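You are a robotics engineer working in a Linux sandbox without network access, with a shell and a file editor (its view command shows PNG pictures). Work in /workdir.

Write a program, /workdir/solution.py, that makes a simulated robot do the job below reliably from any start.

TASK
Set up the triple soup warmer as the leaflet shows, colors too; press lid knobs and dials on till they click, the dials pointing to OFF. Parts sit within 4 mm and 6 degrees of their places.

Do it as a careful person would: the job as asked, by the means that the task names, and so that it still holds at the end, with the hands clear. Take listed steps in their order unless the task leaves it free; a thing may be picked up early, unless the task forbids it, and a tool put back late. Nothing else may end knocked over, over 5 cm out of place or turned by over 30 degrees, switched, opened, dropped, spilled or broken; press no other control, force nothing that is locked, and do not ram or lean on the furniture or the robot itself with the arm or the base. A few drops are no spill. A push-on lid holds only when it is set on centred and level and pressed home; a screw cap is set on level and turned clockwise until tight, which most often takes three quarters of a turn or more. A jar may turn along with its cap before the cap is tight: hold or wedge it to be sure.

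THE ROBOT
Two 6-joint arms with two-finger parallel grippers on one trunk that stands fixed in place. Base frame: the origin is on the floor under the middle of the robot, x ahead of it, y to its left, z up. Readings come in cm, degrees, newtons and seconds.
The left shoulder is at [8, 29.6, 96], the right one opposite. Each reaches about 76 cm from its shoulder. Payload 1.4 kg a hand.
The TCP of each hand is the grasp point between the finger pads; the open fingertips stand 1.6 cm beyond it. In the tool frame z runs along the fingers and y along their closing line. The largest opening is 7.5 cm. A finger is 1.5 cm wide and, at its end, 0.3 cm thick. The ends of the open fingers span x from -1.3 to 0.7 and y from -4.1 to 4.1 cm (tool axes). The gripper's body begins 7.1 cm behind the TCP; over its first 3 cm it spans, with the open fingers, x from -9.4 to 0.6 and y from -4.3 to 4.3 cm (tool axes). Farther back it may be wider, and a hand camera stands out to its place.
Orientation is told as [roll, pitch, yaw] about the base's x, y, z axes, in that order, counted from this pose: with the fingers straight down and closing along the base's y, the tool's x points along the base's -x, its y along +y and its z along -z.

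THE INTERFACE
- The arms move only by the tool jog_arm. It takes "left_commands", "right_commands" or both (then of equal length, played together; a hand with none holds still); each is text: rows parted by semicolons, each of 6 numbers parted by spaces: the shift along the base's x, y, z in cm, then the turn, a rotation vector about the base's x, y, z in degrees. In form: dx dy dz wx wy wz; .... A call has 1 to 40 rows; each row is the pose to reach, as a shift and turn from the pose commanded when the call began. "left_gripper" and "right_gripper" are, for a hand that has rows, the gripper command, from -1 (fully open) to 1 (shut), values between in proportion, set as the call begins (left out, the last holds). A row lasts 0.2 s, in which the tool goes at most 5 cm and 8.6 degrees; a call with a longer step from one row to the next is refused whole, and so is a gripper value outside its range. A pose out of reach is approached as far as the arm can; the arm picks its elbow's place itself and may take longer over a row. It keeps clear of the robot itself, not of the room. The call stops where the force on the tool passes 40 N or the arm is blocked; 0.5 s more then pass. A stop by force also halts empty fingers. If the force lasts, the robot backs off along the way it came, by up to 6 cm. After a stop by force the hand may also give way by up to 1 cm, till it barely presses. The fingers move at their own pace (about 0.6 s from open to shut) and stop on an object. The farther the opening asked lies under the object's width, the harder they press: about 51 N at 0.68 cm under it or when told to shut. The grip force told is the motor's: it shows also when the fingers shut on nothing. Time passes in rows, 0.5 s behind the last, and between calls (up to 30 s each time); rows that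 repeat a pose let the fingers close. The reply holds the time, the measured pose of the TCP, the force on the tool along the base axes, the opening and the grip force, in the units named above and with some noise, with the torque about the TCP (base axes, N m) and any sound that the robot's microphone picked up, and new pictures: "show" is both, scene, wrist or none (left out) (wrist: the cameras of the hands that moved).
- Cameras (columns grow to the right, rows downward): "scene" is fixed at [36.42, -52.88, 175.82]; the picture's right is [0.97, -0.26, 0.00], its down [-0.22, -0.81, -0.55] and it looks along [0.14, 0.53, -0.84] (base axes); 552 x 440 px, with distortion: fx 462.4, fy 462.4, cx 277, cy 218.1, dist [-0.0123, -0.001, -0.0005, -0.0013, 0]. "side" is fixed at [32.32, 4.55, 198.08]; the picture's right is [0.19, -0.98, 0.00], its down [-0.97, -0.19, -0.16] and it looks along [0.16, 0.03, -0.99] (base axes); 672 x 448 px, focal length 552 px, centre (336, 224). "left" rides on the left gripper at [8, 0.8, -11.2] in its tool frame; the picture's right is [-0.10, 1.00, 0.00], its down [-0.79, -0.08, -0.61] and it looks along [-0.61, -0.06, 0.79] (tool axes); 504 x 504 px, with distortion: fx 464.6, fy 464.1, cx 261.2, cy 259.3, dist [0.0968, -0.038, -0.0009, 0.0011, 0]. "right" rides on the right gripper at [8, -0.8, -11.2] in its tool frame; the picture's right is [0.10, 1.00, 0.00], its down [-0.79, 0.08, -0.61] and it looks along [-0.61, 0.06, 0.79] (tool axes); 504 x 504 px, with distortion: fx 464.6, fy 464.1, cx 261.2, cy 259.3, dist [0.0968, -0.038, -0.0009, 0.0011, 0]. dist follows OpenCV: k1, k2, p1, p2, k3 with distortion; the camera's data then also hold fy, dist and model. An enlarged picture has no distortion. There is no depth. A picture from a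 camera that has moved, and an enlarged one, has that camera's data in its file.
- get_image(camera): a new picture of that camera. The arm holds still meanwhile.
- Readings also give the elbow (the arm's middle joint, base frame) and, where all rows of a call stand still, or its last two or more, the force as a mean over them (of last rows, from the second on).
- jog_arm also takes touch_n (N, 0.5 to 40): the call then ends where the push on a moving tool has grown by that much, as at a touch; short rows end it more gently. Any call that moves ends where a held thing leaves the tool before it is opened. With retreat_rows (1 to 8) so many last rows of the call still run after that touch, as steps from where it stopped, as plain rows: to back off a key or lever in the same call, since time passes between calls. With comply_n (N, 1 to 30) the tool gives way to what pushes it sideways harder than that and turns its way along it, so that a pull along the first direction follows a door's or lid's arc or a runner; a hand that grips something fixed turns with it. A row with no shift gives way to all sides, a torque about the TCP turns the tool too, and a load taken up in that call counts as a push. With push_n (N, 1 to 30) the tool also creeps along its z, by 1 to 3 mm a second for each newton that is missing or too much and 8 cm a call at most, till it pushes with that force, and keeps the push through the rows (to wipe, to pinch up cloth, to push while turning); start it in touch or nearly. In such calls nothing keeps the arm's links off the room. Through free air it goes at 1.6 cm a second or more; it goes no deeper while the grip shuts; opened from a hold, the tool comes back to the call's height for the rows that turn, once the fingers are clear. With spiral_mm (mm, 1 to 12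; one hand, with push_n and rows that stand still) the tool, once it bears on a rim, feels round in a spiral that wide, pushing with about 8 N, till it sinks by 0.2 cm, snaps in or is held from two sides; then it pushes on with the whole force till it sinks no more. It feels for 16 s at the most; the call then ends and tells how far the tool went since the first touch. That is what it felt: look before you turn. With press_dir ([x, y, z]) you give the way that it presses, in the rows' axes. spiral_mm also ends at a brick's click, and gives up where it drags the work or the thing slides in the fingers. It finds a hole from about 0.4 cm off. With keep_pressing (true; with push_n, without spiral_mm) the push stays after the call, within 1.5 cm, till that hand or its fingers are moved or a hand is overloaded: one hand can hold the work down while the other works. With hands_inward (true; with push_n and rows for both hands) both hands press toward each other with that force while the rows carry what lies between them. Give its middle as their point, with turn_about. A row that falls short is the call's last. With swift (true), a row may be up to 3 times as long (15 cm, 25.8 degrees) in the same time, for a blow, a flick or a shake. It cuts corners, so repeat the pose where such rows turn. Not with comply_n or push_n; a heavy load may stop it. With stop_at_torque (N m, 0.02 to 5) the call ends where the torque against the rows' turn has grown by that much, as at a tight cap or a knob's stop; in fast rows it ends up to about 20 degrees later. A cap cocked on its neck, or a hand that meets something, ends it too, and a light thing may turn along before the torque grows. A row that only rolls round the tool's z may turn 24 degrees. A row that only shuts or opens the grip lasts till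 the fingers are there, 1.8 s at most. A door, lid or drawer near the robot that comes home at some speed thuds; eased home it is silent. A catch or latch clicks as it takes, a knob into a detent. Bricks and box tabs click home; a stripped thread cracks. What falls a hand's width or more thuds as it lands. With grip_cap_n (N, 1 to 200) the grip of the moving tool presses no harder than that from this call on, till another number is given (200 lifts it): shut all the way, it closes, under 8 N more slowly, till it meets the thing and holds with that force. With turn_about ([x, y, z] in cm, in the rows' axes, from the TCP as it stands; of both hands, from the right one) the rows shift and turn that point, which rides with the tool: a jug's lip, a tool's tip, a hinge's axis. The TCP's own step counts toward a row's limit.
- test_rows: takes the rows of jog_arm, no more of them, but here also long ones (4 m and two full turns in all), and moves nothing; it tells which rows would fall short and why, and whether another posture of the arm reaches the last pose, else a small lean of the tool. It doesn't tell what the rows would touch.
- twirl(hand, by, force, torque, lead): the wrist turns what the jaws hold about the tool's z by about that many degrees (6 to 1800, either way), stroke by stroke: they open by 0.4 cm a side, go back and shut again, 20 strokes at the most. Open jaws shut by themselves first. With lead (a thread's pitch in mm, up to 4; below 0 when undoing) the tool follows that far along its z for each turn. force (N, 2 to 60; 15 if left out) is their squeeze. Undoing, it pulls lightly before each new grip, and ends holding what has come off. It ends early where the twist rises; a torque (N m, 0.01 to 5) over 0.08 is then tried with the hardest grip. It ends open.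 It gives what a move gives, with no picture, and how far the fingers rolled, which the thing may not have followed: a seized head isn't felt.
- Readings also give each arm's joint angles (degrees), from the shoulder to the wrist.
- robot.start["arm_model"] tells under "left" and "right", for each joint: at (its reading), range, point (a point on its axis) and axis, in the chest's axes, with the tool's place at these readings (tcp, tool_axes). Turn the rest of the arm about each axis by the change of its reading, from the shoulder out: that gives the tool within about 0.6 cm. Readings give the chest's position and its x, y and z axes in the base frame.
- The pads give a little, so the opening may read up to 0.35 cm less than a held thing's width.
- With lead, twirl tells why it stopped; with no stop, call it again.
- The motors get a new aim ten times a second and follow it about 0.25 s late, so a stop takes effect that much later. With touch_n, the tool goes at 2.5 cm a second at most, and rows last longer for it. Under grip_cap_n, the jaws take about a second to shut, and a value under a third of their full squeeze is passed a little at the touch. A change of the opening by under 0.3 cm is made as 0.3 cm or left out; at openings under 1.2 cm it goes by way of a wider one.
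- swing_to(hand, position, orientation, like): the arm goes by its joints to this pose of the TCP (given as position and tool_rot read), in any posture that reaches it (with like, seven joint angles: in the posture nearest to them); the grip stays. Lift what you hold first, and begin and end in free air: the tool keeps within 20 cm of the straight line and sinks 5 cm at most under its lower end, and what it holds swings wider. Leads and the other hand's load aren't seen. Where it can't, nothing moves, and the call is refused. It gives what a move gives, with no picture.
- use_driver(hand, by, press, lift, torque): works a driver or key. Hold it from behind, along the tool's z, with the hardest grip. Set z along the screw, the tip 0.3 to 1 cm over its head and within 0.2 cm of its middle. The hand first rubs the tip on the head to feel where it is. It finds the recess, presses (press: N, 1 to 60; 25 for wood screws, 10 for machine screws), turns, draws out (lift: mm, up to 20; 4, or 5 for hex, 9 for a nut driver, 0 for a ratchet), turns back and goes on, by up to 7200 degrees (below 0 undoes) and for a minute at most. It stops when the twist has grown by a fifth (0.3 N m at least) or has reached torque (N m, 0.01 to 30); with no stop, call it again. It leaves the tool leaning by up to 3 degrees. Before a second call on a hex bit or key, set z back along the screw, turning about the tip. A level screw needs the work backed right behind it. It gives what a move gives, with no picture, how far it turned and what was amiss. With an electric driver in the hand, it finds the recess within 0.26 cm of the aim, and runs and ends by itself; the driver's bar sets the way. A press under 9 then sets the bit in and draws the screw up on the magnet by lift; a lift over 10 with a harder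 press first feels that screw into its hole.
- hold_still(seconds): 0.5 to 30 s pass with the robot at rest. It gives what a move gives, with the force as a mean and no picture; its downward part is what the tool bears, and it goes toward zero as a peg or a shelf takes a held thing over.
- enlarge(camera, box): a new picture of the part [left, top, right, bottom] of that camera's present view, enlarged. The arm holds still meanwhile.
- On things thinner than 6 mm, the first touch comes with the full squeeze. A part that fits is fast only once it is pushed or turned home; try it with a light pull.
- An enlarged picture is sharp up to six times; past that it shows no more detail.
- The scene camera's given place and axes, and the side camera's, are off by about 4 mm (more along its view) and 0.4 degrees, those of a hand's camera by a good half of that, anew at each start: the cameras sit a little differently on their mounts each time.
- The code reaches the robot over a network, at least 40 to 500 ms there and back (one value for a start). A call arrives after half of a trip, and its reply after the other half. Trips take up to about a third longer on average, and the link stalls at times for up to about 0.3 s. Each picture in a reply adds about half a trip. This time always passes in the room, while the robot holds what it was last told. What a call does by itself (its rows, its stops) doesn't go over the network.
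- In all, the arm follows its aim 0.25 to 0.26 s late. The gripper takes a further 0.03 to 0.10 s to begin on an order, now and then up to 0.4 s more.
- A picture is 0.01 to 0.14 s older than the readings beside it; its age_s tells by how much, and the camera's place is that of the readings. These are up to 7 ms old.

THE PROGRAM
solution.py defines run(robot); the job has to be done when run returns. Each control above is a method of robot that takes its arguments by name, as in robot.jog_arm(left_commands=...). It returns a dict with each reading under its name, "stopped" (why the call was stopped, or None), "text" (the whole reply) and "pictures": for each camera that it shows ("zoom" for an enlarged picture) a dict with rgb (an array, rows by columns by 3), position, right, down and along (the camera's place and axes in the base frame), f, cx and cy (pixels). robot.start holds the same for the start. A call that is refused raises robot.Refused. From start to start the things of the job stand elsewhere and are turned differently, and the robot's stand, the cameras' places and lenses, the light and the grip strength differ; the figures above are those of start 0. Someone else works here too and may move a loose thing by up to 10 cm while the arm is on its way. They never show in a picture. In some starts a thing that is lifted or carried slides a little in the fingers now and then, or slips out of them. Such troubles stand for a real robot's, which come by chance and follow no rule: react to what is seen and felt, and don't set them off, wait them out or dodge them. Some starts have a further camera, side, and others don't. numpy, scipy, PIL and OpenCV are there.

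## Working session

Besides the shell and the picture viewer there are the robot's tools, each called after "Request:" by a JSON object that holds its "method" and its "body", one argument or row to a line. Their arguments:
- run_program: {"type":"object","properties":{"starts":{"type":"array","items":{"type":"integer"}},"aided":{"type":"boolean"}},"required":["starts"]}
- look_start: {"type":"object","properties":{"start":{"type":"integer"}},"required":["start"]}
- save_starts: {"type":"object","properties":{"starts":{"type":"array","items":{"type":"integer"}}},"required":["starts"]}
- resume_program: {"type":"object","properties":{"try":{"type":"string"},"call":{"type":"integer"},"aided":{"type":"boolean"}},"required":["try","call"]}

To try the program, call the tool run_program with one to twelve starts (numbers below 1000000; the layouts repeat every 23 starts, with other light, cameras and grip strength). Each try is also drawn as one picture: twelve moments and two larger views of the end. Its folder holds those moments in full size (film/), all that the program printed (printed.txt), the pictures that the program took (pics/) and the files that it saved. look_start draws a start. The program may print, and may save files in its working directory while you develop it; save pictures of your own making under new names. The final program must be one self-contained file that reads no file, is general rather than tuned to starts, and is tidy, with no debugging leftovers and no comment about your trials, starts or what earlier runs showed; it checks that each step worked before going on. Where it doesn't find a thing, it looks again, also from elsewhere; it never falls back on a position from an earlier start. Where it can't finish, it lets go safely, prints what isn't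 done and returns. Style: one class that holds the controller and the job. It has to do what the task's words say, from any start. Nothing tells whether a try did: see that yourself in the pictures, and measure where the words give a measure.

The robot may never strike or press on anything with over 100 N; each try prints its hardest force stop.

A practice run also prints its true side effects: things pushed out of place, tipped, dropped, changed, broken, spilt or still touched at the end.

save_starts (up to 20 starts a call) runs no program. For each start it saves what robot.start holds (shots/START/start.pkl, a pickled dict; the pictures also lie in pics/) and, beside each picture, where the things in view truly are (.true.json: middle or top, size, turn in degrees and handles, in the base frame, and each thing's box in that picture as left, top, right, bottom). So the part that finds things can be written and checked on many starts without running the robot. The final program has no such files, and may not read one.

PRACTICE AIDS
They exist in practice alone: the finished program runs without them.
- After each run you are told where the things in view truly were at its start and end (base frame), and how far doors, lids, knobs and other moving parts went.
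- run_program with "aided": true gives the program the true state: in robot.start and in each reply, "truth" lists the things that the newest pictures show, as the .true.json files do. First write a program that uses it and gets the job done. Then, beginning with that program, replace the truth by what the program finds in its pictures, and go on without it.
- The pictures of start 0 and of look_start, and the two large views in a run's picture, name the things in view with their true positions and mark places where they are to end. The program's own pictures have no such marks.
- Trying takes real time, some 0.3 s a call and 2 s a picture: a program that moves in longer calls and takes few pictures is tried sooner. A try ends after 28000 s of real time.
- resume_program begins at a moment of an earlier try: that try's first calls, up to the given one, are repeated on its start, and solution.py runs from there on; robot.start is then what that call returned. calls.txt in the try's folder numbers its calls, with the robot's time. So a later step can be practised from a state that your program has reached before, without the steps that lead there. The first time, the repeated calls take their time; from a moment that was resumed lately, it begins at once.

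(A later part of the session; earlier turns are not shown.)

```bash
cd /workdir && cat src/f_job.py
```

```text
    # ------------------------------------------------------------ finding things

    def add_thing(self, name, kind, parent, pose):
        thing = self.add_frame(name, parent, pose, np.zeros(6), kind=kind, shape=SHAPES[kind], lost=True,
                               sightings=0, tints=[], pointer_seen=False, seat=None, tries=0)
        self.things.append(thing)
        return thing

    def find_board(self, view, group, beside):
        """Searches a picture for a board with its parts: the warmer anywhere, the others around it."""
        board = group[0]
        if beside is None:
            self.reset(board, None, at(60, 12, TABLE), [8, 22, 0.01, 0.02, 0.02, 8])
        else:
            self.reset(board, None, levelled(self.world(self.boards["warmer"])) @ at(*beside),
                       [3, 4, 0.01, 0.02, 0.02, 4] if board.kind == "rack" else [5, 7, 0.01, 0.02, 0.02, 9])
        for part in group[1:]:
            self.reset(part, board, part.home[1], [0.3, 0.3, 0.02, 0.3, 0.3, 90 if part.kind == "dial" else 2])
        for slack, needed in (([0.5] * 3 + [1] * 3, 0.2), (GROUP_SLACK, 0.42)):
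            view.blockers = self.blockers(view.camera) + self.solids_of(group)
            fit = self.fit(view, group, slack, needed=needed)
            if not (fit and fit.good and fit.count > 150):
                return
            self.accept(fit)
        self.boards[board.name] = board
        for thing in group:
            thing.lost = False
        view.blockers = self.blockers(view.camera)
        for thing in group:
            self.note(view, thing, self.accept(self.fit(view, [thing])))

    def outlooks(self):
        """Pictures of the table: from the fixed cameras, then from the hands in several places."""
        for camera in self.fixed:
            yield self.take_view(camera)
        for name, position, angles in OUTLOOKS:
            arm = next(arm for arm in self.arms if arm.name == name)
            self.make_room_for(arm)
            self.travel(arm, rigid(pointing(*angles), position), 7.5)
            yield self.take_view(arm.camera)

    def survey(self):
        """Finds the boards and their parts, and shows each hand the table so that its errors become known."""
        groups = []
        for name, (kind, beside, parts) in BOARDS.items():
            group = [self.add_thing(name, kind, None, np.eye(4))]
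            for part_kind, x, y in parts:
                group.append(self.add_thing(part_kind, part_kind, group[0], at(x, y, TRAY)))
                group[-1].home = group[0], group[-1].pose
            groups.append((group, beside))
        self.park(*self.arms)
        for view in self.outlooks():
            self.study(view)
            for group, beside in groups:
                close = group[0].kind != "rack" or view.camera.parent is not None
                if group[0].lost and close and (beside is None or "warmer" in self.boards):
                    self.find_board(view, group, beside)
            if len(self.boards) == len(BOARDS) and all(self.doubt(arm.bend, None)[3:].max() < 1 for arm in self.arms):
                break
        missing = [name for name in BOARDS if name not in self.boards]
        if missing:
            raise RuntimeError("I didn't find the " + " and the ".join(missing))
        self.park(*self.arms)
        for board in self.boards.values():
            for camera in self.fixed:
                self.study(self.take_view(camera, self.world(board)[:3, 3] + 3 * UP, 19))

    def views_of(self, point, size=17):
        """Enlarged pictures of a place from the fixed cameras and the parked hands."""
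        self.park(*self.arms)
        for camera in self.fixed + [arm.camera for arm in self.arms]:
            if framed(camera.lens, carry(inverse(self.world(camera)), [point]), 25)[0]:
                yield self.take_view(camera, point, size)

    def view_from_above(self, point):
        """A picture of a place from whichever hand gets a clear look down on it."""
        for tilt in (5, 15, 25, 35, 45):
            for arm in sorted(self.arms, key=lambda arm: -arm.side * point[1]):
                axes = pointing(np.degrees(np.arctan2(point[1] - 30 * arm.side, point[0] - 6)), tilt)
                pose = rigid(axes, point - axes @ (-5, 0, 24))
                clear = gaps(self.obstacles(), pose[None], np.vstack([arm.cloud, self.finger_cloud(7.5)])).min()
                if joint_room(self.joints(arm, pose)) > 5 and clear >= 3:
                    self.make_room_for(arm)
                    self.travel(arm, pose, 7.5)
                    return [self.take_view(arm.camera)]
        return []

    def likely_poses(self, part, views, centre):
        """The poses around a point, standing or lying, at which edges that nothing else explains fit a part."""
        grid = centre[:2] + np.mgrid[-14:14:0.35, -14:14:0.35].reshape(2, -1).T
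        spots = np.c_[grid, heights(self.solids_of(self.present()), grid, TABLE)]
        bare = [without_edges(view, np.vstack([project(view.lens, self.visible_edges(view, thing, 1)[0])
                                               for thing in self.present()])) for view in views]
        found = []
        for stance in stances(part.kind):
            self.reset(part, None, at(*centre) @ stance, np.zeros(6))
            scores = np.zeros(len(spots))
            for view, edges in zip(views, bare):
                alone = Record(camera=view.camera, lens=view.lens, blockers=self.solids_of([part]))
                points, tangents = self.visible_edges(alone, part, 2)
                if len(points) > 20:
                    few = self.random.permutation(len(points))[:48]
                    shifts = np.tile(np.eye(4), (len(spots), 1, 1))
                    shifts[:, :3, 3] = (spots - centre) @ self.world(view.camera)[:3, :3]
                    scores += edge_score(edges, shifts, points[few], tangents[few], 4)
            for _ in range(3):
                best = scores.argmax()
                found.append((scores[best], at(*spots[best]) @ stance))
                scores[np.linalg.norm(spots - spots[best], axis=1) < 2] = -np.inf
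        return [pose for _, pose in sorted(found, key=lambda entry: -entry[0])[:10]]

    def locate(self, part, views, centre):
        """Fits a lost part at its likely poses and keeps the best, if the pictures agree on it."""
        def with_part(view):
            return Record(**{**vars(view), "blockers": view.blockers + self.solids_of([part])})

        def merit(pose):
            self.reset(part, None, pose, SEARCH_SLACK)
            fits = [fit for view in views if (fit := self.fit(with_part(view), [part]))]
            weights = np.minimum([fit.count for fit in fits], 100)
            return weights @ [fit.quality for fit in fits] / (weights.sum() + 25)

        score, pose = max(((merit(pose), pose) for pose in self.likely_poses(part, views, centre)), key=lambda e: e[0])
        if score > 0.4:
            self.reset(part, None, pose, SEARCH_SLACK)
            part.lost, part.tints, part.pointer_seen = False, [], False
            for view in views * 2:
                self.note(with_part(view), part, self.accept(self.fit(with_part(view), [part])))
        return not part.lost

    def search(self, part):
        """Finds a part that isn't where it should be: near there first, then all over the table."""
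        last = self.world(part)
        near = np.r_[last[:2, 3], TABLE + 1]
        others = [np.array([x, y, TABLE + 1]) for x in (50, 72) for y in (-30, -6, 18, 42, 66)]
        for centre in [near] + sorted(others, key=lambda point: np.linalg.norm(point - near)):
            views = {}
            for more in (self.views_of, self.view_from_above):
                for view in more(centre):
                    self.study(view)
                    views[view.camera.name] = view
                if views and self.locate(part, list(views.values()), centre):
                    return
        self.reset(part, None, last, np.ones(6))
        raise RuntimeError(f"I can't find the {part.name}")

    # ------------------------------------------------------------ choosing grasps

    def grasp_costs(self, arm, part, pose, grasps, lift):
        """The cost of each grasp with the part at this pose, from joint limits and clearance."""
        rule, hands = HANDLING[part.kind], (pose @ grasps).reshape(-1, 4, 4)
        q = self.joints(arm, hands)
        room = np.minimum(joint_room(q), joint_room(self.joints(arm, at(z=lift) @ hands)))
        costs, usable = np.full(len(hands), np.inf), (room > 2) & (np.abs(q[:, 5]) < 85)
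        if usable.any():
            solids = self.obstacles(part)
            fingers = gaps(solids, hands[usable], self.finger_cloud(rule.opening), 1.2)
            body = gaps(solids, hands[usable], arm.cloud, 2.2)
            cost = (np.maximum(0, 14 - room[usable]) ** 2 / 80 + (q[usable, 5] / 55) ** 2 + ((q[usable, 4] - 90) / 35) ** 2
                    + (np.maximum(0, 70 - q[usable, 2]) / 20) ** 2 + 2 * ((1.2 - fingers) ** 2).sum(0) + 1.5 * ((2.2 - body) ** 2).sum(0))
            costs[usable] = np.where((fingers.min(0) > 0.1) & (body.min(0) > 0.35), cost, np.inf)
        return costs.reshape(grasps.shape[:-2])

    def plan(self, part, source, target, arms, any_turn=False):
        """The cheapest way for one hand to take a part from one place to another; places are (parent, pose, depth)."""
        rule, best = HANDLING[part.kind], Record(cost=np.inf)
        grasps, awkwardness = grasps_for(rule)
        start, end = (steadied(self.world(parent) @ pose) for parent, pose, _ in (source, target))
        turns = (0, 180) if rule.symmetry == 180 else (0,)
        for arm in arms:
            taking = self.grasp_costs(arm, part, start, grasps, source[2] + 1) + awkwardness
            for drop, spin in [(d, s) for d in (rule.drops if target[2] else (0.05,)) for s in turns]:
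                if taking.min() + drop >= best.cost:
                    break
                putting = self.grasp_costs(arm, part, end @ at(z=drop, yaw=spin), grasps, target[2] + 1.5 - drop) + 1.5 * drop
                free = any_turn or not rule.symmetry
                total = taking + (putting.min(2, keepdims=True) if free else putting)
                index = np.unravel_index(total.argmin(), total.shape)
                if total[index] < best.cost:
                    extra = 360 / total.shape[2] * (putting[index[:2]].argmin() - index[2]) if free else spin
                    best = Record(cost=total[index], arm=arm, grasp=grasps[index], drop=drop, source=source,
                                  target=(target[0], target[1] @ at(yaw=extra), target[2]))
        return best

    def place_of(self, part):
        loose = part.parent is None or part.parent.kind == "tray"
        return part.parent, part.pose, 0 if loose else HANDLING[part.kind].entry

    def free_spots(self, part, near):
        """Places where a part can be set down for a while, well apart and the nearest to a point first."""
        rule = HANDLING[part.kind]
        if rule.flat:
            return [(*part.home, rule.entry)]
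        foot = part.shape.cloud[part.shape.cloud[:, 2] < 0.1, 0].max() + 0.4
        spots, half = [], np.array([14, 13.5])
        grid = np.mgrid[-1:1:15j, -1:1:15j].reshape(2, -1).T * (half - min(foot, 2.1))
        poses = np.array([at(x, y, TRAY) for x, y in grid[(half - np.abs(grid)).max(1) > foot - 0.01]])
        for tray in (board for board in self.boards.values() if board.kind == "tray"):
            solids = [s for t in self.present() if t is not part and t is not tray for s in placed(t.shape.bulk, self.world(t))]
            clear = gaps(solids, self.world(tray) @ poses, part.shape.cloud, 2.5).min(0)
            spots += [(np.linalg.norm(carry(self.world(tray), pose[:3, 3])[:2] - near[:2]) - 4 * room, tray, pose)
                      for pose, room in zip(poses, clear) if room > 0.7]
        chosen = []
        for _, tray, pose in sorted(spots, key=lambda spot: spot[0]):
            if all(other is not tray or np.linalg.norm(pose[:2, 3] - taken[:2, 3]) > 3.5 for other, taken, _ in chosen):
                chosen.append((tray, pose, 0))
        return chosen

    def next_move(self, part, seat):
        """Straight to the seat if a hand can do that well, else by way of a spot on a tray."""
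        source, target = self.place_of(part), seat.place
        best = self.plan(part, source, target, self.arms)
        best.final, total = True, best.cost
        if total > 9:
            for spot in self.free_spots(part, np.array([30, 10]))[:4]:
                for spin in (-40, 0, 40) if part.kind == "dial" else (0,):
                    turned = heading(self.relative(seat.parent, spot[0])) + spin
                    stop = (spot[0], spot[1] @ at(yaw=turned * (part.kind == "dial")), spot[2])
                    onward = self.plan(part, stop, target, self.arms).cost + 3
                    first = self.plan(part, source, stop, self.arms) if onward < total else Record(cost=np.inf)
                    if first.cost + onward < total:
                        best, total = first, first.cost + onward
                        best.final = False
        if not np.isfinite(total):
            raise RuntimeError(f"no hand can take the {part.name} to its place")
        return best

    # ------------------------------------------------------------ picking and placing

    def pick(self, part, move):
        """Looks at the part from just above, grips and lifts it."""
        arm, rule, expected = move.arm, HANDLING[part.kind], self.world(part)

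        def hand(height):
            pose = at(z=height) @ steadied(self.world(part)) @ move.grasp
            return self.within_reach(arm, pose, pose[:3, 3])

        def check(far):
            results = self.look(arm, [part], far, lambda: True)
            part.lost = not any(results) and (far or results != [None])
            shift = between(expected, self.world(part))
            if part.lost or np.linalg.norm(shift[:3]) > 1.5 or abs(shift[5]) > 12 and rule.symmetry:
                raise RuntimeError(f"the {part.name} isn't where it was")

        over = min(part.shape.cloud[:, 2].max() - rule.tips, 2.5) + 1.2
        self.make_room_for(arm)
        self.travel(arm, hand(over), rule.opening)
        check(2)
        self.steer(arm, hand(over), PAD, 0.35, 2)
        self.move_straight(arm, hand(0.25))
        check(2)
        if self.steer(arm, hand(0), PAD, 1.15 * rule.play) > 0.4:
            raise RuntimeError(f"the fingers didn't come round the {part.name}")
        self.set_grip(arm, 0)
        if not -0.55 < arm.gap - rule.width < 0.35:
            self.set_grip(arm, rule.opening)
            self.loosen(part, self.jump_of(part))
            raise RuntimeError(f"the grip on the {part.name} failed")
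        self.take_up(arm, part, move.grasp)
        self.rise(arm, move.source[2] + 2)
        self.check_load(arm, arm.hand, 0.2)

    def take_up(self, arm, part, grasp):
        """From now on the part rides in the hand, centred between the pads."""
        self.loosen(part, [0.08, 0.08, 0.03, 0.7, 0.7, 1.5])
        self.hang(part, arm.hand)
        arm.load = part
        across, middle = part.pose[1, :3], carry(grasp, PAD)
        self.loosen(part, 0.15 ** 2 * np.outer(*[np.r_[across, 0, 0, 0]] * 2))
        row = across @ lever(middle)[:3] @ self.drift_from(part, arm.hand)
        self.observe(row[None], [-carry(part.pose, middle)[1]], [0.08])

    def check_load(self, arm, against, accuracy):
        """Measures the held part, which may have slid a little, against another frame."""
        self.loosen(arm.load, self.jump_of(arm.load) * 0.06 ** 2)
        if not self.measure(arm, arm.load, against, accuracy):
            self.loosen(arm.load, self.jump_of(arm.load))
            if not self.measure(arm, arm.load, against, accuracy):
                raise RuntimeError(f"I can't make out the {arm.load.name} in the hand")

    def place(self, arm, target, drop, press=False):
        """Carries the held part over its place, lines it up, and sets it in or presses it home."""
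        part, rule, (parent, pose, depth) = arm.load, HANDLING[arm.load.kind], target

        def hand(height):
            goal = at(z=height) @ levelled(self.world(parent) @ pose)
            return self.within_reach(arm, goal @ inverse(part.pose), goal[:3, 3])

        self.travel(arm, hand(depth + 2.2))
        self.check_load(arm, parent, 0.08)
        if press and rule.symmetry and not part.pointer_seen:
            raise RuntimeError(f"I can't see where the {part.name} points")
        chances, drop = np.exp(-(MISSES ** 2).sum(1) / (2 * 0.22 ** 2)), 0.3 if press else drop
        for attempt in range(10):
            shift = at(*MISSES[np.argmax(CATCHES @ chances)] * (attempt > 0))
            self.move_straight(arm, shift @ hand(depth + 0.8))
            self.check_load(arm, parent, rule.play * (0.5 if depth else 2))
            self.steer(arm, shift @ hand(depth + 0.45), part.pose[:3, 3], rule.play if depth else 0.25, 5)
            stages = [depth - 0.6, drop] if depth - 0.6 > drop + 0.4 else [drop]
            if all(self.lower(arm, shift @ hand(height)) for height in stages):
                if not press or self.press(arm, shift @ hand(0)):
                    return
            miss = self.offset(arm, hand(0))[:2]
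            chances *= 1 - 0.85 * np.exp(-((MISSES - miss) ** 2).sum(1) / (2 * 0.16 ** 2))
        raise RuntimeError(f"the {part.name} doesn't go in")

    def offset(self, arm, pose):
        """Where the held part's foot is, from where it would be with the hand at this pose."""
        return self.world(arm.load)[:3, 3] - carry(pose, arm.load.pose[:3, 3])

    def lower(self, arm, pose):
        """Lowers the held part; where it catches, leans on it and then stirs it. Returns whether it got there."""
        self.move_straight(arm, pose, 0.3, free=False)
        spiral = [turn([0, 0, 45 * i]) @ (stir, 0, -4) for i, stir in enumerate(np.linspace(0.8, 2.4, 20))]
        for forces in ([-4 * UP], spiral + [-4 * UP]):
            if self.offset(arm, pose)[2] > 0.33:
                self.push(arm, pose, forces)
        if self.offset(arm, pose)[2] < -0.3:
            self.move_straight(arm, pose, 0.3, free=False)
        offset = self.offset(arm, pose)
        return offset[2] < 0.33 and np.linalg.norm(offset[:2]) < 0.55

    def press(self, arm, pose):
        """Pushes down harder and harder. Returns whether it snapped."""
        before = self.snaps
        for force in (17, 23, 30):
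            if self.snaps == before:
                self.push(arm, pose, [-force * UP] * 2)
        self.push(arm, pose, [-1 * UP])
        return self.snaps > before

    def centre(self, arm, seat):
        """Eases the stack that a pressed part sits on back to the middle of its well."""
        warmer, part = self.boards["warmer"], arm.load
        self.measure(arm, part, warmer, 0.08)
        shift = carry(self.world(warmer), (0, seat.bay, 0)) - self.world(part)[:3, 3]
        self.steer(arm, at(*np.clip(shift[:2], -0.5, 0.5)) @ self.world(arm.hand), part.pose[:3, 3], 0.15, 2)

    def let_go(self, arm, target):
        part, rule, (parent, pose, _) = arm.load, HANDLING[arm.load.kind], target
        self.set_grip(arm, rule.opening)
        now = self.relative(part, parent)
        arm.load = None
        self.reset(part, parent, at(*pose[:3, 3], heading(now)), [0.25, 0.25, 0.25, 2, 2, 4])
        self.rise(arm, min(part.shape.cloud[:, 2].max() - rule.tips, 2.5) + 1.5)
        part.lost = not self.measure(arm, part, parent, 0.09)

    def sits_in(self, part, seat):
        """Whether a part is in a seat, well within the tolerance."""
        rule, error = HANDLING[part.kind], inverse(seat.pose) @ self.relative(part, seat.parent)
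        turned = abs(wrap(heading(error), rule.symmetry)) if rule.symmetry else 0
        return not part.lost and np.linalg.norm(error[:3, 3]) < 0.38 and lean(error) < 5 and turned < 5

    def set_down(self, arm):
        """Lowers the held part onto whatever lies below it, and lets go."""
        part = arm.load
        cloud = carry(self.world(part), part.shape.cloud)
        below = heights(self.solids_of(t for t in self.present() if t is not part), cloud[:, :2], TABLE)
        self.attempt(self.move_straight, arm, at(z=(below - cloud[:, 2]).max()) @ self.world(arm.hand), 0.4, False)
        self.hang(part, None)
        arm.load, part.lost = None, True
        self.set_grip(arm, HANDLING[part.kind].opening)

    def recover(self, move):
        """After a mishap: puts back what the hand still holds, and gets it clear."""
        arm = move.arm
        for step in (lambda: self.rise(arm, 3),
                     lambda: arm.load and (self.place(arm, move.source, 0.1), self.let_go(arm, move.source)),
                     lambda: arm.load and (self.set_down(arm), self.rise(arm, 4))):
            self.attempt(step)

    # ------------------------------------------------------------ the job

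    def attempt(self, action, *arguments):
        """Runs a step and returns whether it went through."""
        try:
            action(*arguments)
        except (RuntimeError, self.robot.Refused) as mishap:
            print(mishap)
            return False
        return True

    def name_colours(self, parts):
        """Of three parts the reddest is red, the greenest green and the other cream."""
        for part in parts:
            if not part.tints:
                self.look(None, [part], 3)
        if not all(part.tints for part in parts):
            raise RuntimeError(f"I couldn't see the colour of each {parts[0].kind}")
        for colour, part in zip(("green", "cream", "red"), sorted(parts, key=lambda p: np.median(p.tints))):
            part.colour, part.name = colour, f"{colour} {part.kind}"

    def next_pair(self, parts, seats):
        """Shares the seats out among the parts, and returns the pair that is easiest now."""
        costs = np.full((len(parts), len(seats)), 1e4)
        for i, part in enumerate(parts):
            for j, seat in enumerate(seats):
                if part.kind not in COLOURED or part.colour == seat.colour:
                    costs[i, j] = min(self.plan(part, self.place_of(part), seat.place, self.arms).cost, 30)
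        i, j = min(zip(*linear_sum_assignment(costs)), key=lambda pair: costs[pair] + 10 * parts[pair[0]].tries)
        return parts[i], seats[j]

    def carry_out(self, part, seat, move):
        self.pick(part, move)
        press = move.final and HANDLING[part.kind].press
        self.place(move.arm, move.target, move.drop, press)
        if press and part.kind in STACKED_ON:
            self.attempt(self.centre, move.arm, seat)
        self.let_go(move.arm, move.target)
        if move.final and (self.sits_in(part, seat) or press):
            part.lost, part.seat, seat.part = False, seat, part
        if not part.lost and (part.seat or not move.final):
            self.rest_on(part, move.target[1])

    def advance(self, parts, seats):
        """One move toward filling these seats, or the search for a part that has gone astray."""
        part = next((part for part in parts if part.lost), None)
        if part:
            part.tries += 1 if self.attempt(self.search, part) else MOST_TRIES // 2
            return
        if parts[0].kind in COLOURED:
            self.name_colours([thing for thing in self.things if thing.kind == parts[0].kind])
        part, seat = self.next_pair(parts, seats)
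        part.tries += 1
        move = self.next_move(part, seat)
        if not self.attempt(self.carry_out, part, seat, move):
            self.recover(move)
        elif not move.final:
            part.tries -= 0.9

    def do_step(self, kind):
        """One step of the leaflet."""
        if not any(seat.kind == kind for seat in self.seats):
            below = [seat.part for seat in self.seats if seat.kind == STACKED_ON.get(kind)] or [self.boards["warmer"]] * 3
            self.seats += [Record(kind=kind, parent=parent, pose=at(*spot), colour=colour, bay=bay, part=None,
                                  place=(parent, at(*spot), HANDLING[kind].entry))
                           for parent, spot, colour, bay in zip(below, LEAFLET[kind], COLOURS, BAYS)]
        for _ in range(3 * MOST_TRIES):
            seats = [s for s in self.seats if s.kind == kind and s.parent and not s.part]
            parts = [p for p in self.things if p.kind == kind and not p.seat and p.tries < MOST_TRIES]
            if seats and parts:
                self.attempt(self.advance, parts, seats)

    def review(self):
        """With the hands clear, looks at every part again and takes those that have left their seats off the list."""
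        for y in BAYS:
            seats = [s for s in self.seats if s.part and abs(self.relative(s.part, self.boards["warmer"])[1, 3] - y) < 6.9]
            views = self.views_of(carry(self.world(self.boards["warmer"]), (-1, y, 8)), 13)
            results = [self.study(view, [seat.part for seat in seats]) for view in views]
            for seat, seen in zip(seats, zip(*results)):
                part = seat.part
                part.lost = not any(seen) and sum(result is not None for result in seen) > 1
                if not self.sits_in(part, seat):
                    print(f"the {part.name} is off its place")
                    part.seat, seat.part, part.tries = None, None, MOST_TRIES * HANDLING[part.kind].press

    def run(self):
        if self.attempt(self.survey):
            for _ in range(2):
                for kind in LEAFLET:
                    self.do_step(kind)
                self.attempt(self.review)
                if all(seat.part for seat in self.seats):
                    break
        self.attempt(self.park, *self.arms)
        undone = [f"the {side} {kind}" for kind, spots in LEAFLET.items() for side, colour, _ in zip(SIDES, COLOURS, spots)
                  if not any(seat.kind == kind and seat.colour == colour and seat.part for seat in self.seats)]
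        print("Not done: " + ", ".join(undone) if undone else "The warmer is set up.")


def run(robot):
    SoupWarmerJob(robot).run()
```

```bash
cd /workdir && cat src/a_geometry.py src/b_kit.py
```

```text
"""Set up the triple soup warmer with two soft arms.

Every thing, camera and hand is a frame in one Kalman filter. Pictures correct the
frames by matching edge models, so the hands' pose errors are learnt on the way.
Each part is then looked at, gripped, measured in the hand, aligned over its seat,
set down or pressed home, and checked. Units are cm, degrees and newtons.
"""
from types import SimpleNamespace as Record

import cv2
import numpy as np
from scipy.optimize import linear_sum_assignment
from scipy.spatial import ConvexHull
from scipy.spatial.transform import Rotation

# ---------------------------------------------------------------- rigid motions

DOWN = np.diag([-1.0, 1.0, -1.0])
UP = np.array([0.0, 0.0, 1.0])


def turn(vector):
    return Rotation.from_rotvec(vector, degrees=True).as_matrix()


def turn_vector(matrix):
    return Rotation.from_matrix(matrix).as_rotvec(degrees=True)


def rigid(rotation=np.eye(3), position=(0, 0, 0)):
    pose = np.eye(4)
    pose[:3, :3], pose[:3, 3] = rotation, position
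    return pose


def at(x=0.0, y=0.0, z=0.0, yaw=0.0):
    return rigid(turn([0, 0, yaw]), (x, y, z))


def inverse(pose):
    return rigid(pose[:3, :3].T, -pose[:3, :3].T @ pose[:3, 3])


def carry(pose, points):
    return np.asarray(points, float) @ pose[:3, :3].T + pose[:3, 3]


def screw(twist, pivot=np.zeros(3)):
    """The motion that turns about the pivot by twist[3:] and shifts it by twist[:3]."""
    rotation = turn(twist[3:])
    return rigid(rotation, pivot + twist[:3] - rotation @ pivot)


def between(start, end):
    """The twist about the start's origin that leads from one pose to the other."""
    return np.r_[end[:3, 3] - start[:3, 3], turn_vector(end[:3, :3] @ start[:3, :3].T)]


def lever(arm):
    """Maps a twist about some point to the same twist about that point plus arm."""
    matrix = np.eye(6)
    matrix[:3, 3:] = np.radians(np.cross(np.eye(3), arm)).T
    return matrix


def in_world(pose):
    """Maps a twist in a frame's own axes to one in world axes about the world's origin."""
    return lever(-pose[:3, 3]) @ np.kron(np.eye(2), pose[:3, :3])


def heading(pose):
    return np.degrees(np.arctan2(pose[1, 0] - pose[0, 1], pose[0, 0] + pose[1, 1]))


def lean(pose):
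    return np.degrees(np.arccos(np.clip(pose[2, 2], -1, 1)))


def levelled(pose):
    return at(*pose[:3, 3], heading(pose))


def steadied(pose):
    return levelled(pose) if lean(pose) < 4 else pose


def wrap(angle, period=360):
    return (angle + period / 2) % period - period / 2


def unit(vectors):
    return vectors / (np.linalg.norm(vectors, axis=-1, keepdims=True) + 1e-12)


def pointing(azimuth, tilt):
    """Tool axes with level jaws and the fingers tilted from straight down toward azimuth."""
    return turn([0, 0, azimuth]) @ turn([0, -tilt, 0]) @ DOWN


# ---------------------------------------------------------------- edge and solid models

SAMPLE_STEP = 0.08


def edge(centres, tangents, radius=0.0, slope=0.0):
    """Edge samples: sharp ones, or with a radius the two outlines of a round surface."""
    count = len(centres)
    rank = (np.arange(count) * 0.618034 + 0.3) % 1
    sides = (1, -1) if np.any(radius) else (1,)
    return np.vstack([np.c_[centres, unit(np.broadcast_to(tangents, (count, 3))),
                            np.broadcast_to(radius, count), np.full(count, slope),
                            np.full(count, side), rank] for side in sides])


def spread_along(length):
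    count = max(2, int(length / SAMPLE_STEP))
    return (np.arange(count) + 1.0) / (count + 1)


def line(*corners, radius=0.0):
    corners = np.array(corners, float)
    return np.vstack([edge(a + np.outer(spread_along(np.linalg.norm(b - a)), b - a), b - a, radius)
                      for a, b in zip(corners, corners[1:])])


def ring(radius, z, x=0.0, y=0.0):
    angle = 2 * np.pi * spread_along(2 * np.pi * radius)
    cos, sin = np.cos(angle), np.sin(angle)
    return edge(np.c_[x + radius * cos, y + radius * sin, z + 0 * cos], np.c_[-sin, cos, 0 * cos])


def flank(low, high, x=0.0, y=0.0):
    """The outlines of an upright cone between two (radius, z) rings."""
    (r0, z0), (r1, z1) = low, high
    length = np.hypot(r1 - r0, z1 - z0)
    share, slope = spread_along(length), (r0 - r1) / length
    radius = (r0 + share * (r1 - r0)) * length / (z1 - z0)
    z = z0 + share * (z1 - z0) - slope * radius
    return edge(np.c_[x + 0 * z, y + 0 * z, z], UP, radius, slope)


def rim(half_x, half_y, z, x=0.0, y=0.0):
    signs = ((-1, -1), (1, -1), (1, 1), (-1, 1), (-1, -1))
    return line(*[(x + i * half_x, y + j * half_y, z) for i, j in signs])


def posts(half_x, half_y, z0, z1, x=0.0, y=0.0):
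    return np.vstack([line((x + i * half_x, y + j * half_y, z0), (x + i * half_x, y + j * half_y, z1))
                      for i in (-1, 1) for j in (-1, 1)])


def block(half_x, half_y, z0, z1, x=0.0, y=0.0):
    return np.array([(x + i * half_x, y + j * half_y, z) for i in (-1, 1) for j in (-1, 1) for z in (z0, z1)])


def drum(*profile, x=0.0, y=0.0, sides=16):
    angle = np.arange(sides) * 2 * np.pi / sides
    return np.vstack([np.c_[x + r * np.cos(angle), y + r * np.sin(angle), z + 0 * angle] for r, z in profile])


def beam(start, end, radius):
    corners = np.vstack([np.eye(3), -np.eye(3), unit(block(1, 1, -1, 1))]) * radius
    return np.vstack([start + corners, end + corners])


def solid(corners):
    """A convex solid as its planes, with a ball round it."""
    planes = np.unique(ConvexHull(corners).equations.round(5), axis=0)
    centre = corners.mean(0)
    return Record(planes=planes, centre=centre, size=np.linalg.norm(corners - centre, axis=1).max())


def skin(corners, step):
    """Points on the surface of a convex solid, about one step apart."""
    points = []
    for triangle in corners[ConvexHull(corners).simplices]:
        n = int(np.linalg.norm(triangle - np.roll(triangle, 1, 0), axis=1).max() / step) + 1
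        points += [np.dot((i, j, n - i - j), triangle) / n for i in range(n + 1) for j in range(n + 1 - i)]
    points = np.vstack([corners, points])
    return points[np.unique(np.round(points / step), axis=0, return_index=True)[1]]


def shape(edges, bodies, open_bodies=(), step=1.0):
    """A thing's edges, the solids that hide what lies behind it, and those and the points that can collide."""
    solids = [solid(body) for body in bodies]
    return Record(edges=np.vstack(edges), solids=solids, bulk=solids + [solid(body) for body in open_bodies],
                  cloud=np.vstack([skin(body, step) for body in [*bodies, *open_bodies]]))


def placed(solids, pose):
    back = inverse(pose)
    return [Record(planes=s.planes @ back, centre=carry(pose, s.centre), size=s.size) for s in solids]


def gaps(solids, poses, cloud, enough=3.0):
    """The least distance of a cloud of points from each solid (rows) at each of its poses (columns)."""
    points = (cloud @ poses[:, :3, :3].transpose(0, 2, 1) + poses[:, None, :3, 3]).reshape(-1, 3)
    squares, least = (points ** 2).sum(1), np.full((len(solids), len(poses)), enough)
    for row, s in zip(least, solids):
        near = np.flatnonzero(squares - 2 * points @ s.centre < (s.size + enough) ** 2 - s.centre @ s.centre)
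        np.minimum.at(row, near // len(cloud), (points[near] @ s.planes[:, :3].T + s.planes[:, 3]).max(1))
    return least


def hidden(solids, points, eye):
    """Which points lie behind a solid as seen from the eye."""
    rays = eye - points
    directions = unit(rays)
    covered = np.zeros(len(points), bool)
    for s in solids:
        offset = s.centre - eye
        near = np.flatnonzero(~covered & (offset @ offset - (directions @ offset) ** 2 < s.size ** 2))
        if len(near):
            height = points[near] @ s.planes[:, :3].T + s.planes[:, 3] + 0.03
            rate = rays[near] @ s.planes[:, :3].T
            cross = -height / np.where(np.abs(rate) < 1e-9, 1e-9, rate)
            enter = np.where(rate <= -1e-9, cross, 0).max(1)
            leave = np.where(rate > -1e-9, cross, 1).min(1)
            covered[near] = np.maximum(enter, 0) < np.minimum(leave, 1)
    return covered


def heights(solids, points, floor):
    """The highest surface of the solids, or the floor, at each (x, y)."""
    highest = np.full(len(points), floor)
    for s in solids:
        rise = np.where(np.abs(s.planes[:, 2]) < 1e-6, 1e-6, s.planes[:, 2])
        z = -(points @ s.planes[:, :2].T + s.planes[:, 3]) / rise
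        top = z[:, rise > 0].min(1)
        highest = np.where(top > z[:, rise < 0].max(1), np.maximum(highest, top), highest)
    return highest


def outline(edges, eye):
    """Where edge samples appear from the eye: points, their outward normals, and which exist."""
    centre, axis, radius, slope, side = edges[:, :3], edges[:, 3:6], edges[:, 6], edges[:, 7], edges[:, 8]
    distance = np.linalg.norm(eye - centre, axis=1)
    sight = (eye - centre) / distance[:, None]
    across = unit(np.cross(axis, sight))
    toward = np.cross(across, axis)
    facing = (toward * sight).sum(1)
    a = (radius / distance - slope * (axis * sight).sum(1)) / np.maximum(facing, 1e-6)
    b = 1 - slope ** 2 - a ** 2
    normal = slope[:, None] * axis + a[:, None] * toward + (side * np.sqrt(np.abs(b)))[:, None] * across
    return centre + radius[:, None] * normal, normal, np.where(b > 0.05, facing, 0)


# ---------------------------------------------------------------- the kit, as measured

TABLE, TRAY, LEDGE, DECK = 74.0, 0.8, 3.6, 7.2
BAYS = (13.5, 0.0, -13.5)
SLOT, PIN, SOCKET, CUP_RING = (-9.5, 3.2), (-9.4, -3.4), (7.17, 0.0), (9.03, -6.77)


def warmer_shape():
    edges = [rim(6.5, 21.5, DECK), posts(6.5, 21.5, LEDGE, DECK),
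             line((-6.6, -21.45, 3.57), (-12.2, -21.45, 3.57), (-12.2, 21.45, 3.57), (-6.6, 21.45, 3.57)),
             ring(2.55, 5.32, *CUP_RING), ring(2.28, 5.32, *CUP_RING), ring(2.55, 2.03, *CUP_RING),
             flank((2.55, 2.03), (2.55, 5.32), *CUP_RING)]
    bodies = [block(6.5, 21.5, 0, DECK), block(2.9, 21.5, 0, LEDGE, -9.4),
              drum((2.55, 2.03), (2.55, 5.32), x=CUP_RING[0], y=CUP_RING[1])]
    for y in BAYS:
        slot, pin, socket = ((px, py + y) for px, py in (SLOT, PIN, SOCKET))
        edges += [ring(5.215, DECK, 0, y), flank((0.29, LEDGE), (0.29, 4.68), *pin),
                  rim(0.68, 2.67, 4.72, *slot), rim(0.455, 2.46, 4.72, *slot), posts(0.68, 2.67, LEDGE, 4.72, *slot),
                  rim(0.64, 1.555, 7.17, *socket), posts(0.64, 1.555, 4.5, 7.17, *socket)]
        bodies += [block(0.68, 2.67, LEDGE, 4.72, *slot), block(0.2, 0.2, LEDGE, 4.8, *pin),
                   block(0.64, 1.555, 4.5, 7.17, *socket)]
    return shape(edges, bodies, step=6)


def tray_shape(half_x, half_y, holders=()):
    edges, bodies = [rim(half_x - 0.06, half_y - 0.06, TRAY - 0.06)], [block(half_x, half_y, 0, TRAY)]
    for y, hx, hy, top in holders:
        edges += [rim(hx, hy, top, 0, y), posts(hx, hy, TRAY, top, 0, y)]
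        bodies.append(block(hx, hy, TRAY, top, 0, y))
    return shape(edges, bodies, step=6)


def dial_shape():
    return shape([ring(1.365, 1.8), ring(1.495, 0), flank((1.495, 0.05), (1.495, 1.6))],
                 [drum((1.495, 0), (1.495, 1.6), (1.365, 1.8))])


def knob_shape():
    return shape([ring(1.405, 2.14), ring(0.88, 0), flank((0.86, 0), (0.98, 0.61)),
                  flank((0.98, 0.61), (1.36, 1.29)), flank((1.36, 1.29), (1.405, 2.14))],
                 [drum((0.86, 0), (0.98, 0.61)), drum((0.98, 0.61), (1.36, 1.29), (1.405, 2.14), (0.6, 2.36))])


def marker_shape():
    return shape([rim(0.285, 2.285, 3.79), rim(0.285, 2.285, 0.01), posts(0.285, 2.285, 0, 3.8)],
                 [block(0.28, 2.29, 0, 3.8)])


def rest_shape():
    half = [(2.0, 3.6), (2.0, 6.9), (1.907, 7.3), (1.57, 7.76), (1.01, 7.93)]
    loop = half + [(-y, z) for y, z in half[::-1]]
    edges = [line(*[(x, y, z) for y, z in loop], radius=0.152) for x in (-0.657, 0.657)]
    edges += [rim(0.856, 2.36, 3.53), rim(0.856, 2.36, 2.29), posts(0.856, 2.36, 2.4, 3.4),
              rim(0.278, 1.185, 0), posts(0.278, 1.185, 0, 2.2)]
    return shape(edges, [block(0.856, 2.36, 2.29, 3.53), block(0.278, 1.185, 0, 2.29)],
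                 [np.array([(x, 1.08 * y, z + 0.15) for y, z in loop for x in (-0.83, 0.83)])])


def cup_shape():
    return shape([ring(2.02, 7.95), ring(1.895, 7.98), ring(2.02, 0), flank((2.035, 0), (2.035, 8))],
                 [drum((2.03, 0), (2.03, 7.95))])


def crock_shape():
    return shape([ring(5.615, 7.16), ring(4.68, 7.16), ring(5.645, 6.3), ring(4.7, 0.33),
                  flank((4.68, 0.5), (5.05, 6.3))],
                 [drum((4.63, 0), (5.0, 6.33), sides=24), drum((5.64, 6.33), (5.62, 7.17), sides=24)])


def lid_shape():
    return shape([ring(5.2, 0.975), ring(5.2, 0.73), ring(4.09, 1.08), ring(0.895, 2.83), ring(0.895, 1.85),
                  flank((0.895, 1.85), (0.895, 2.83)), flank((0.38, 2.83), (0.38, 3.85))],
                 [drum((5.2, 0.73), (5.2, 0.975), sides=24), drum((0.895, 1.85), (0.895, 2.83)),
                  block(0.25, 0.25, 2.83, 4)], [drum((4.4, 0), (4.1, 1.1), (1, 1.8))])


def finger_shape(side):
    """One finger, with its pad in the plane y = 0 and its back toward side."""
    back = [(x, side * y, z) for x, y, z in ((0.65, 0.32, 1.35), (0.73, 0.5, 0), (0.79, 0.61, -1),
                                             (0.84, 0.86, -2), (0.93, 1.41, -3.5))]
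    front = [(x, side * 0.06, z) for x, z in ((-0.72, 1.35), (-1.91, 0), (-3.14, -2), (-4.1, -3.5))]
    sections = [[(near, 0, z), (near, side * thick, z), (far, 0, z), (far, side * thin, z)]
                for z, near, far, thick, thin in ((1.6, 0.65, -0.45, 0.28, 0.25), (0, 0.7, -1.88, 0.48, 0.35),
                                                  (-1.5, 0.8, -2.8, 0.7, 0.45), (-5.6, 1, -5.4, 2.4, 1))]
    return shape([line(*back), line(*front)],
                 [np.vstack(sections[:3]), np.vstack(sections[2:]), block(5, 1.4, -7.1, -5.6, -4.4, side * 1.4)])


def camera_bodies(mount):
    return [carry(mount, block(1, 1, -1, 1)), beam(np.array([-2, 0, -12.3]), mount[:3, 3], 0.5)]


HAND_BODIES = [block(5, 4.3, -10.1, -6.2, -4.4), drum((3, -20), (3, -10), x=-4.4, sides=8)]
HAND_SOLIDS = [solid(body) for body in HAND_BODIES]
FINGERS = finger_shape(1), finger_shape(-1)
SHAPES = dict(warmer=warmer_shape(), tray=tray_shape(14, 13.5),
              rack=tray_shape(3.5, 21, [(y, 0.52, 2.69, 1.95) for y in (-3.5, -10.5, -17.5)]
                              + [(y, 0.66, 1.52, 2.95) for y in (3.5, 10.5, 17.5)]),
              dial=dial_shape(), knob=knob_shape(), marker=marker_shape(), rest=rest_shape(),
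              cup=cup_shape(), crock=crock_shape(), lid=lid_shape())

# The boards of the kit: their shape, the side of the warmer to search first, and the parts that they bring.
BOARDS = {
    "warmer": ("warmer", None, []),
    "crock tray": ("tray", (-6, 40), [("crock", 7.2, -6.8), ("crock", -7.2, 6.8), ("crock", 7.2, 6.8),
                                      ("cup", -7.2, -6.8)]),
    "lid tray": ("tray", (-6, -38), [("lid", -7.2, -6.8), ("lid", 7.2, 6.8), ("lid", 7.2, -6.8)]
                 + [(kind, x, 11 - 4.8 * i) for kind, x in (("dial", -10.5), ("knob", -4.5)) for i in range(3)]),
    "rack": ("rack", (-18, 0), [("rest", 0, y) for y in (17.5, 10.5, 3.5)]
             + [("marker", 0, y) for y in (-3.5, -10.5, -17.5)]),
}

# The leaflet's steps in their order, each with its seats from left to right, and the colours in that order.
LEAFLET = {
    "dial": [(PIN[0], PIN[1] + y, LEDGE) for y in BAYS],
    "marker": [(SLOT[0], SLOT[1] + y, LEDGE) for y in BAYS],
    "rest": [(SOCKET[0], y, 5.0) for y in BAYS],
    "cup": [(*CUP_RING, 2.5)],
    "crock": [(0, y, 1.6) for y in BAYS],
    "lid": [(0, 0, 6.44)] * 3,
    "knob": [(0, 0, 2.83)] * 3,
}
STACKED_ON = {"lid": "crock", "knob": "lid"}
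SIDES, COLOURS = ("left", "middle", "right"), ("cream", "red", "green")
MOST_TRIES = 8
COLOURED = dict(marker=np.array([(x, y, z) for x, z in ((-0.3, 3.4), (0, 3.82), (0.3, 3.4)) for y in np.linspace(-1.9, 1.9, 12)]),
                crock=drum((5.15, 7.2), (5.68, 6.75)))

# The offsets at which a seat may lie from where it is believed to be, and which of them a try at each would catch.
MISSES = np.mgrid[-0.6:0.61:0.05, -0.6:0.61:0.05].reshape(2, -1).T
CATCHES = np.linalg.norm(MISSES[:, None] - MISSES, axis=2) < 0.17


def handling(width, opening, tips, entry, play=0.1, drops=(0.1,), grips=((0, 0, 0),), weight=0.1, symmetry=0,
             flat=False, press=False, falls=(90, 180)):
    """How a kind of part is handled.

    width, opening: between the pads, holding and coming down; tips: height of the fingertips on the part;
    grips: the pads' places ahead of and beside its axis, and their skew; entry, play: the depth of its seat and how
    well it must be lined up; drops: heights to let go at; symmetry: the turn after which it looks the same (0 if
    round); flat: it is gripped square and can't stand alone; falls: how far it is tipped when it has fallen.
    """
    return Record(**locals())


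HANDLING = dict(
    dial=handling(3.0, 4.6, 0.4, 1.25, symmetry=360, press=True),
    marker=handling(4.6, 6.2, 1.9, 1.15, symmetry=360, flat=True, falls=(90,)),
    rest=handling(4.35, 6.0, 5.5, 2.17, 0.1, (0.1, 0.6, 1.1, 1.5), ((0.35, 0, 0), (-0.25, 0, 18.2), (-0.25, 0, -18.2)),
                  symmetry=180, flat=True, falls=(90,)),
    cup=handling(4.07, 5.3, 6.7, 2.8, 0.13, (0.2, 0.7, 1.2, 1.7), ((-0.15, 0, 0),), weight=0.5),
    crock=handling(1.15, 2.6, 5.9, 5.6, 0.2, (0.15,), ((0, -5.15, 0), (0, 5.15, 0)), weight=2.5, falls=(81, 180)),
    lid=handling(1.8, 3.8, 1.95, 0.75, 0.14, weight=0.8, falls=(148,)),
    knob=handling(2.8, 4.4, 0.7, 1.2, press=True, falls=(80, 180)),
)

# Space to keep out of, and where the hands wait and look from, as position, then azimuth and tilt.
ROOM = [solid(block(45, 70, 50, TABLE, 81.5, 18)), solid(block(60, 10, 50, 150, 50, -62))]
LEAFLET_SPACE = solid(np.array([(x, y, z) for x, z in ((13, 0), (25, 35), (45, 35), (45, 0)) for y in (-30, 30)]))
PARKS = dict(left=((34, 42, 104), (-30, 38)), right=((31, -29, 104), (48, 45)))
OUTLOOKS = [("left", (44, 18, 98), (-10, 5)), ("right", (44, -16, 95), (15, 5)), ("left", (46, 50, 99), (25, 10)),
            ("left", (40, 28, 100), (0, 5)), ("left", (40, 6, 100), (-25, 5)), ("right", (42, -4, 98), (45, 15))]
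```

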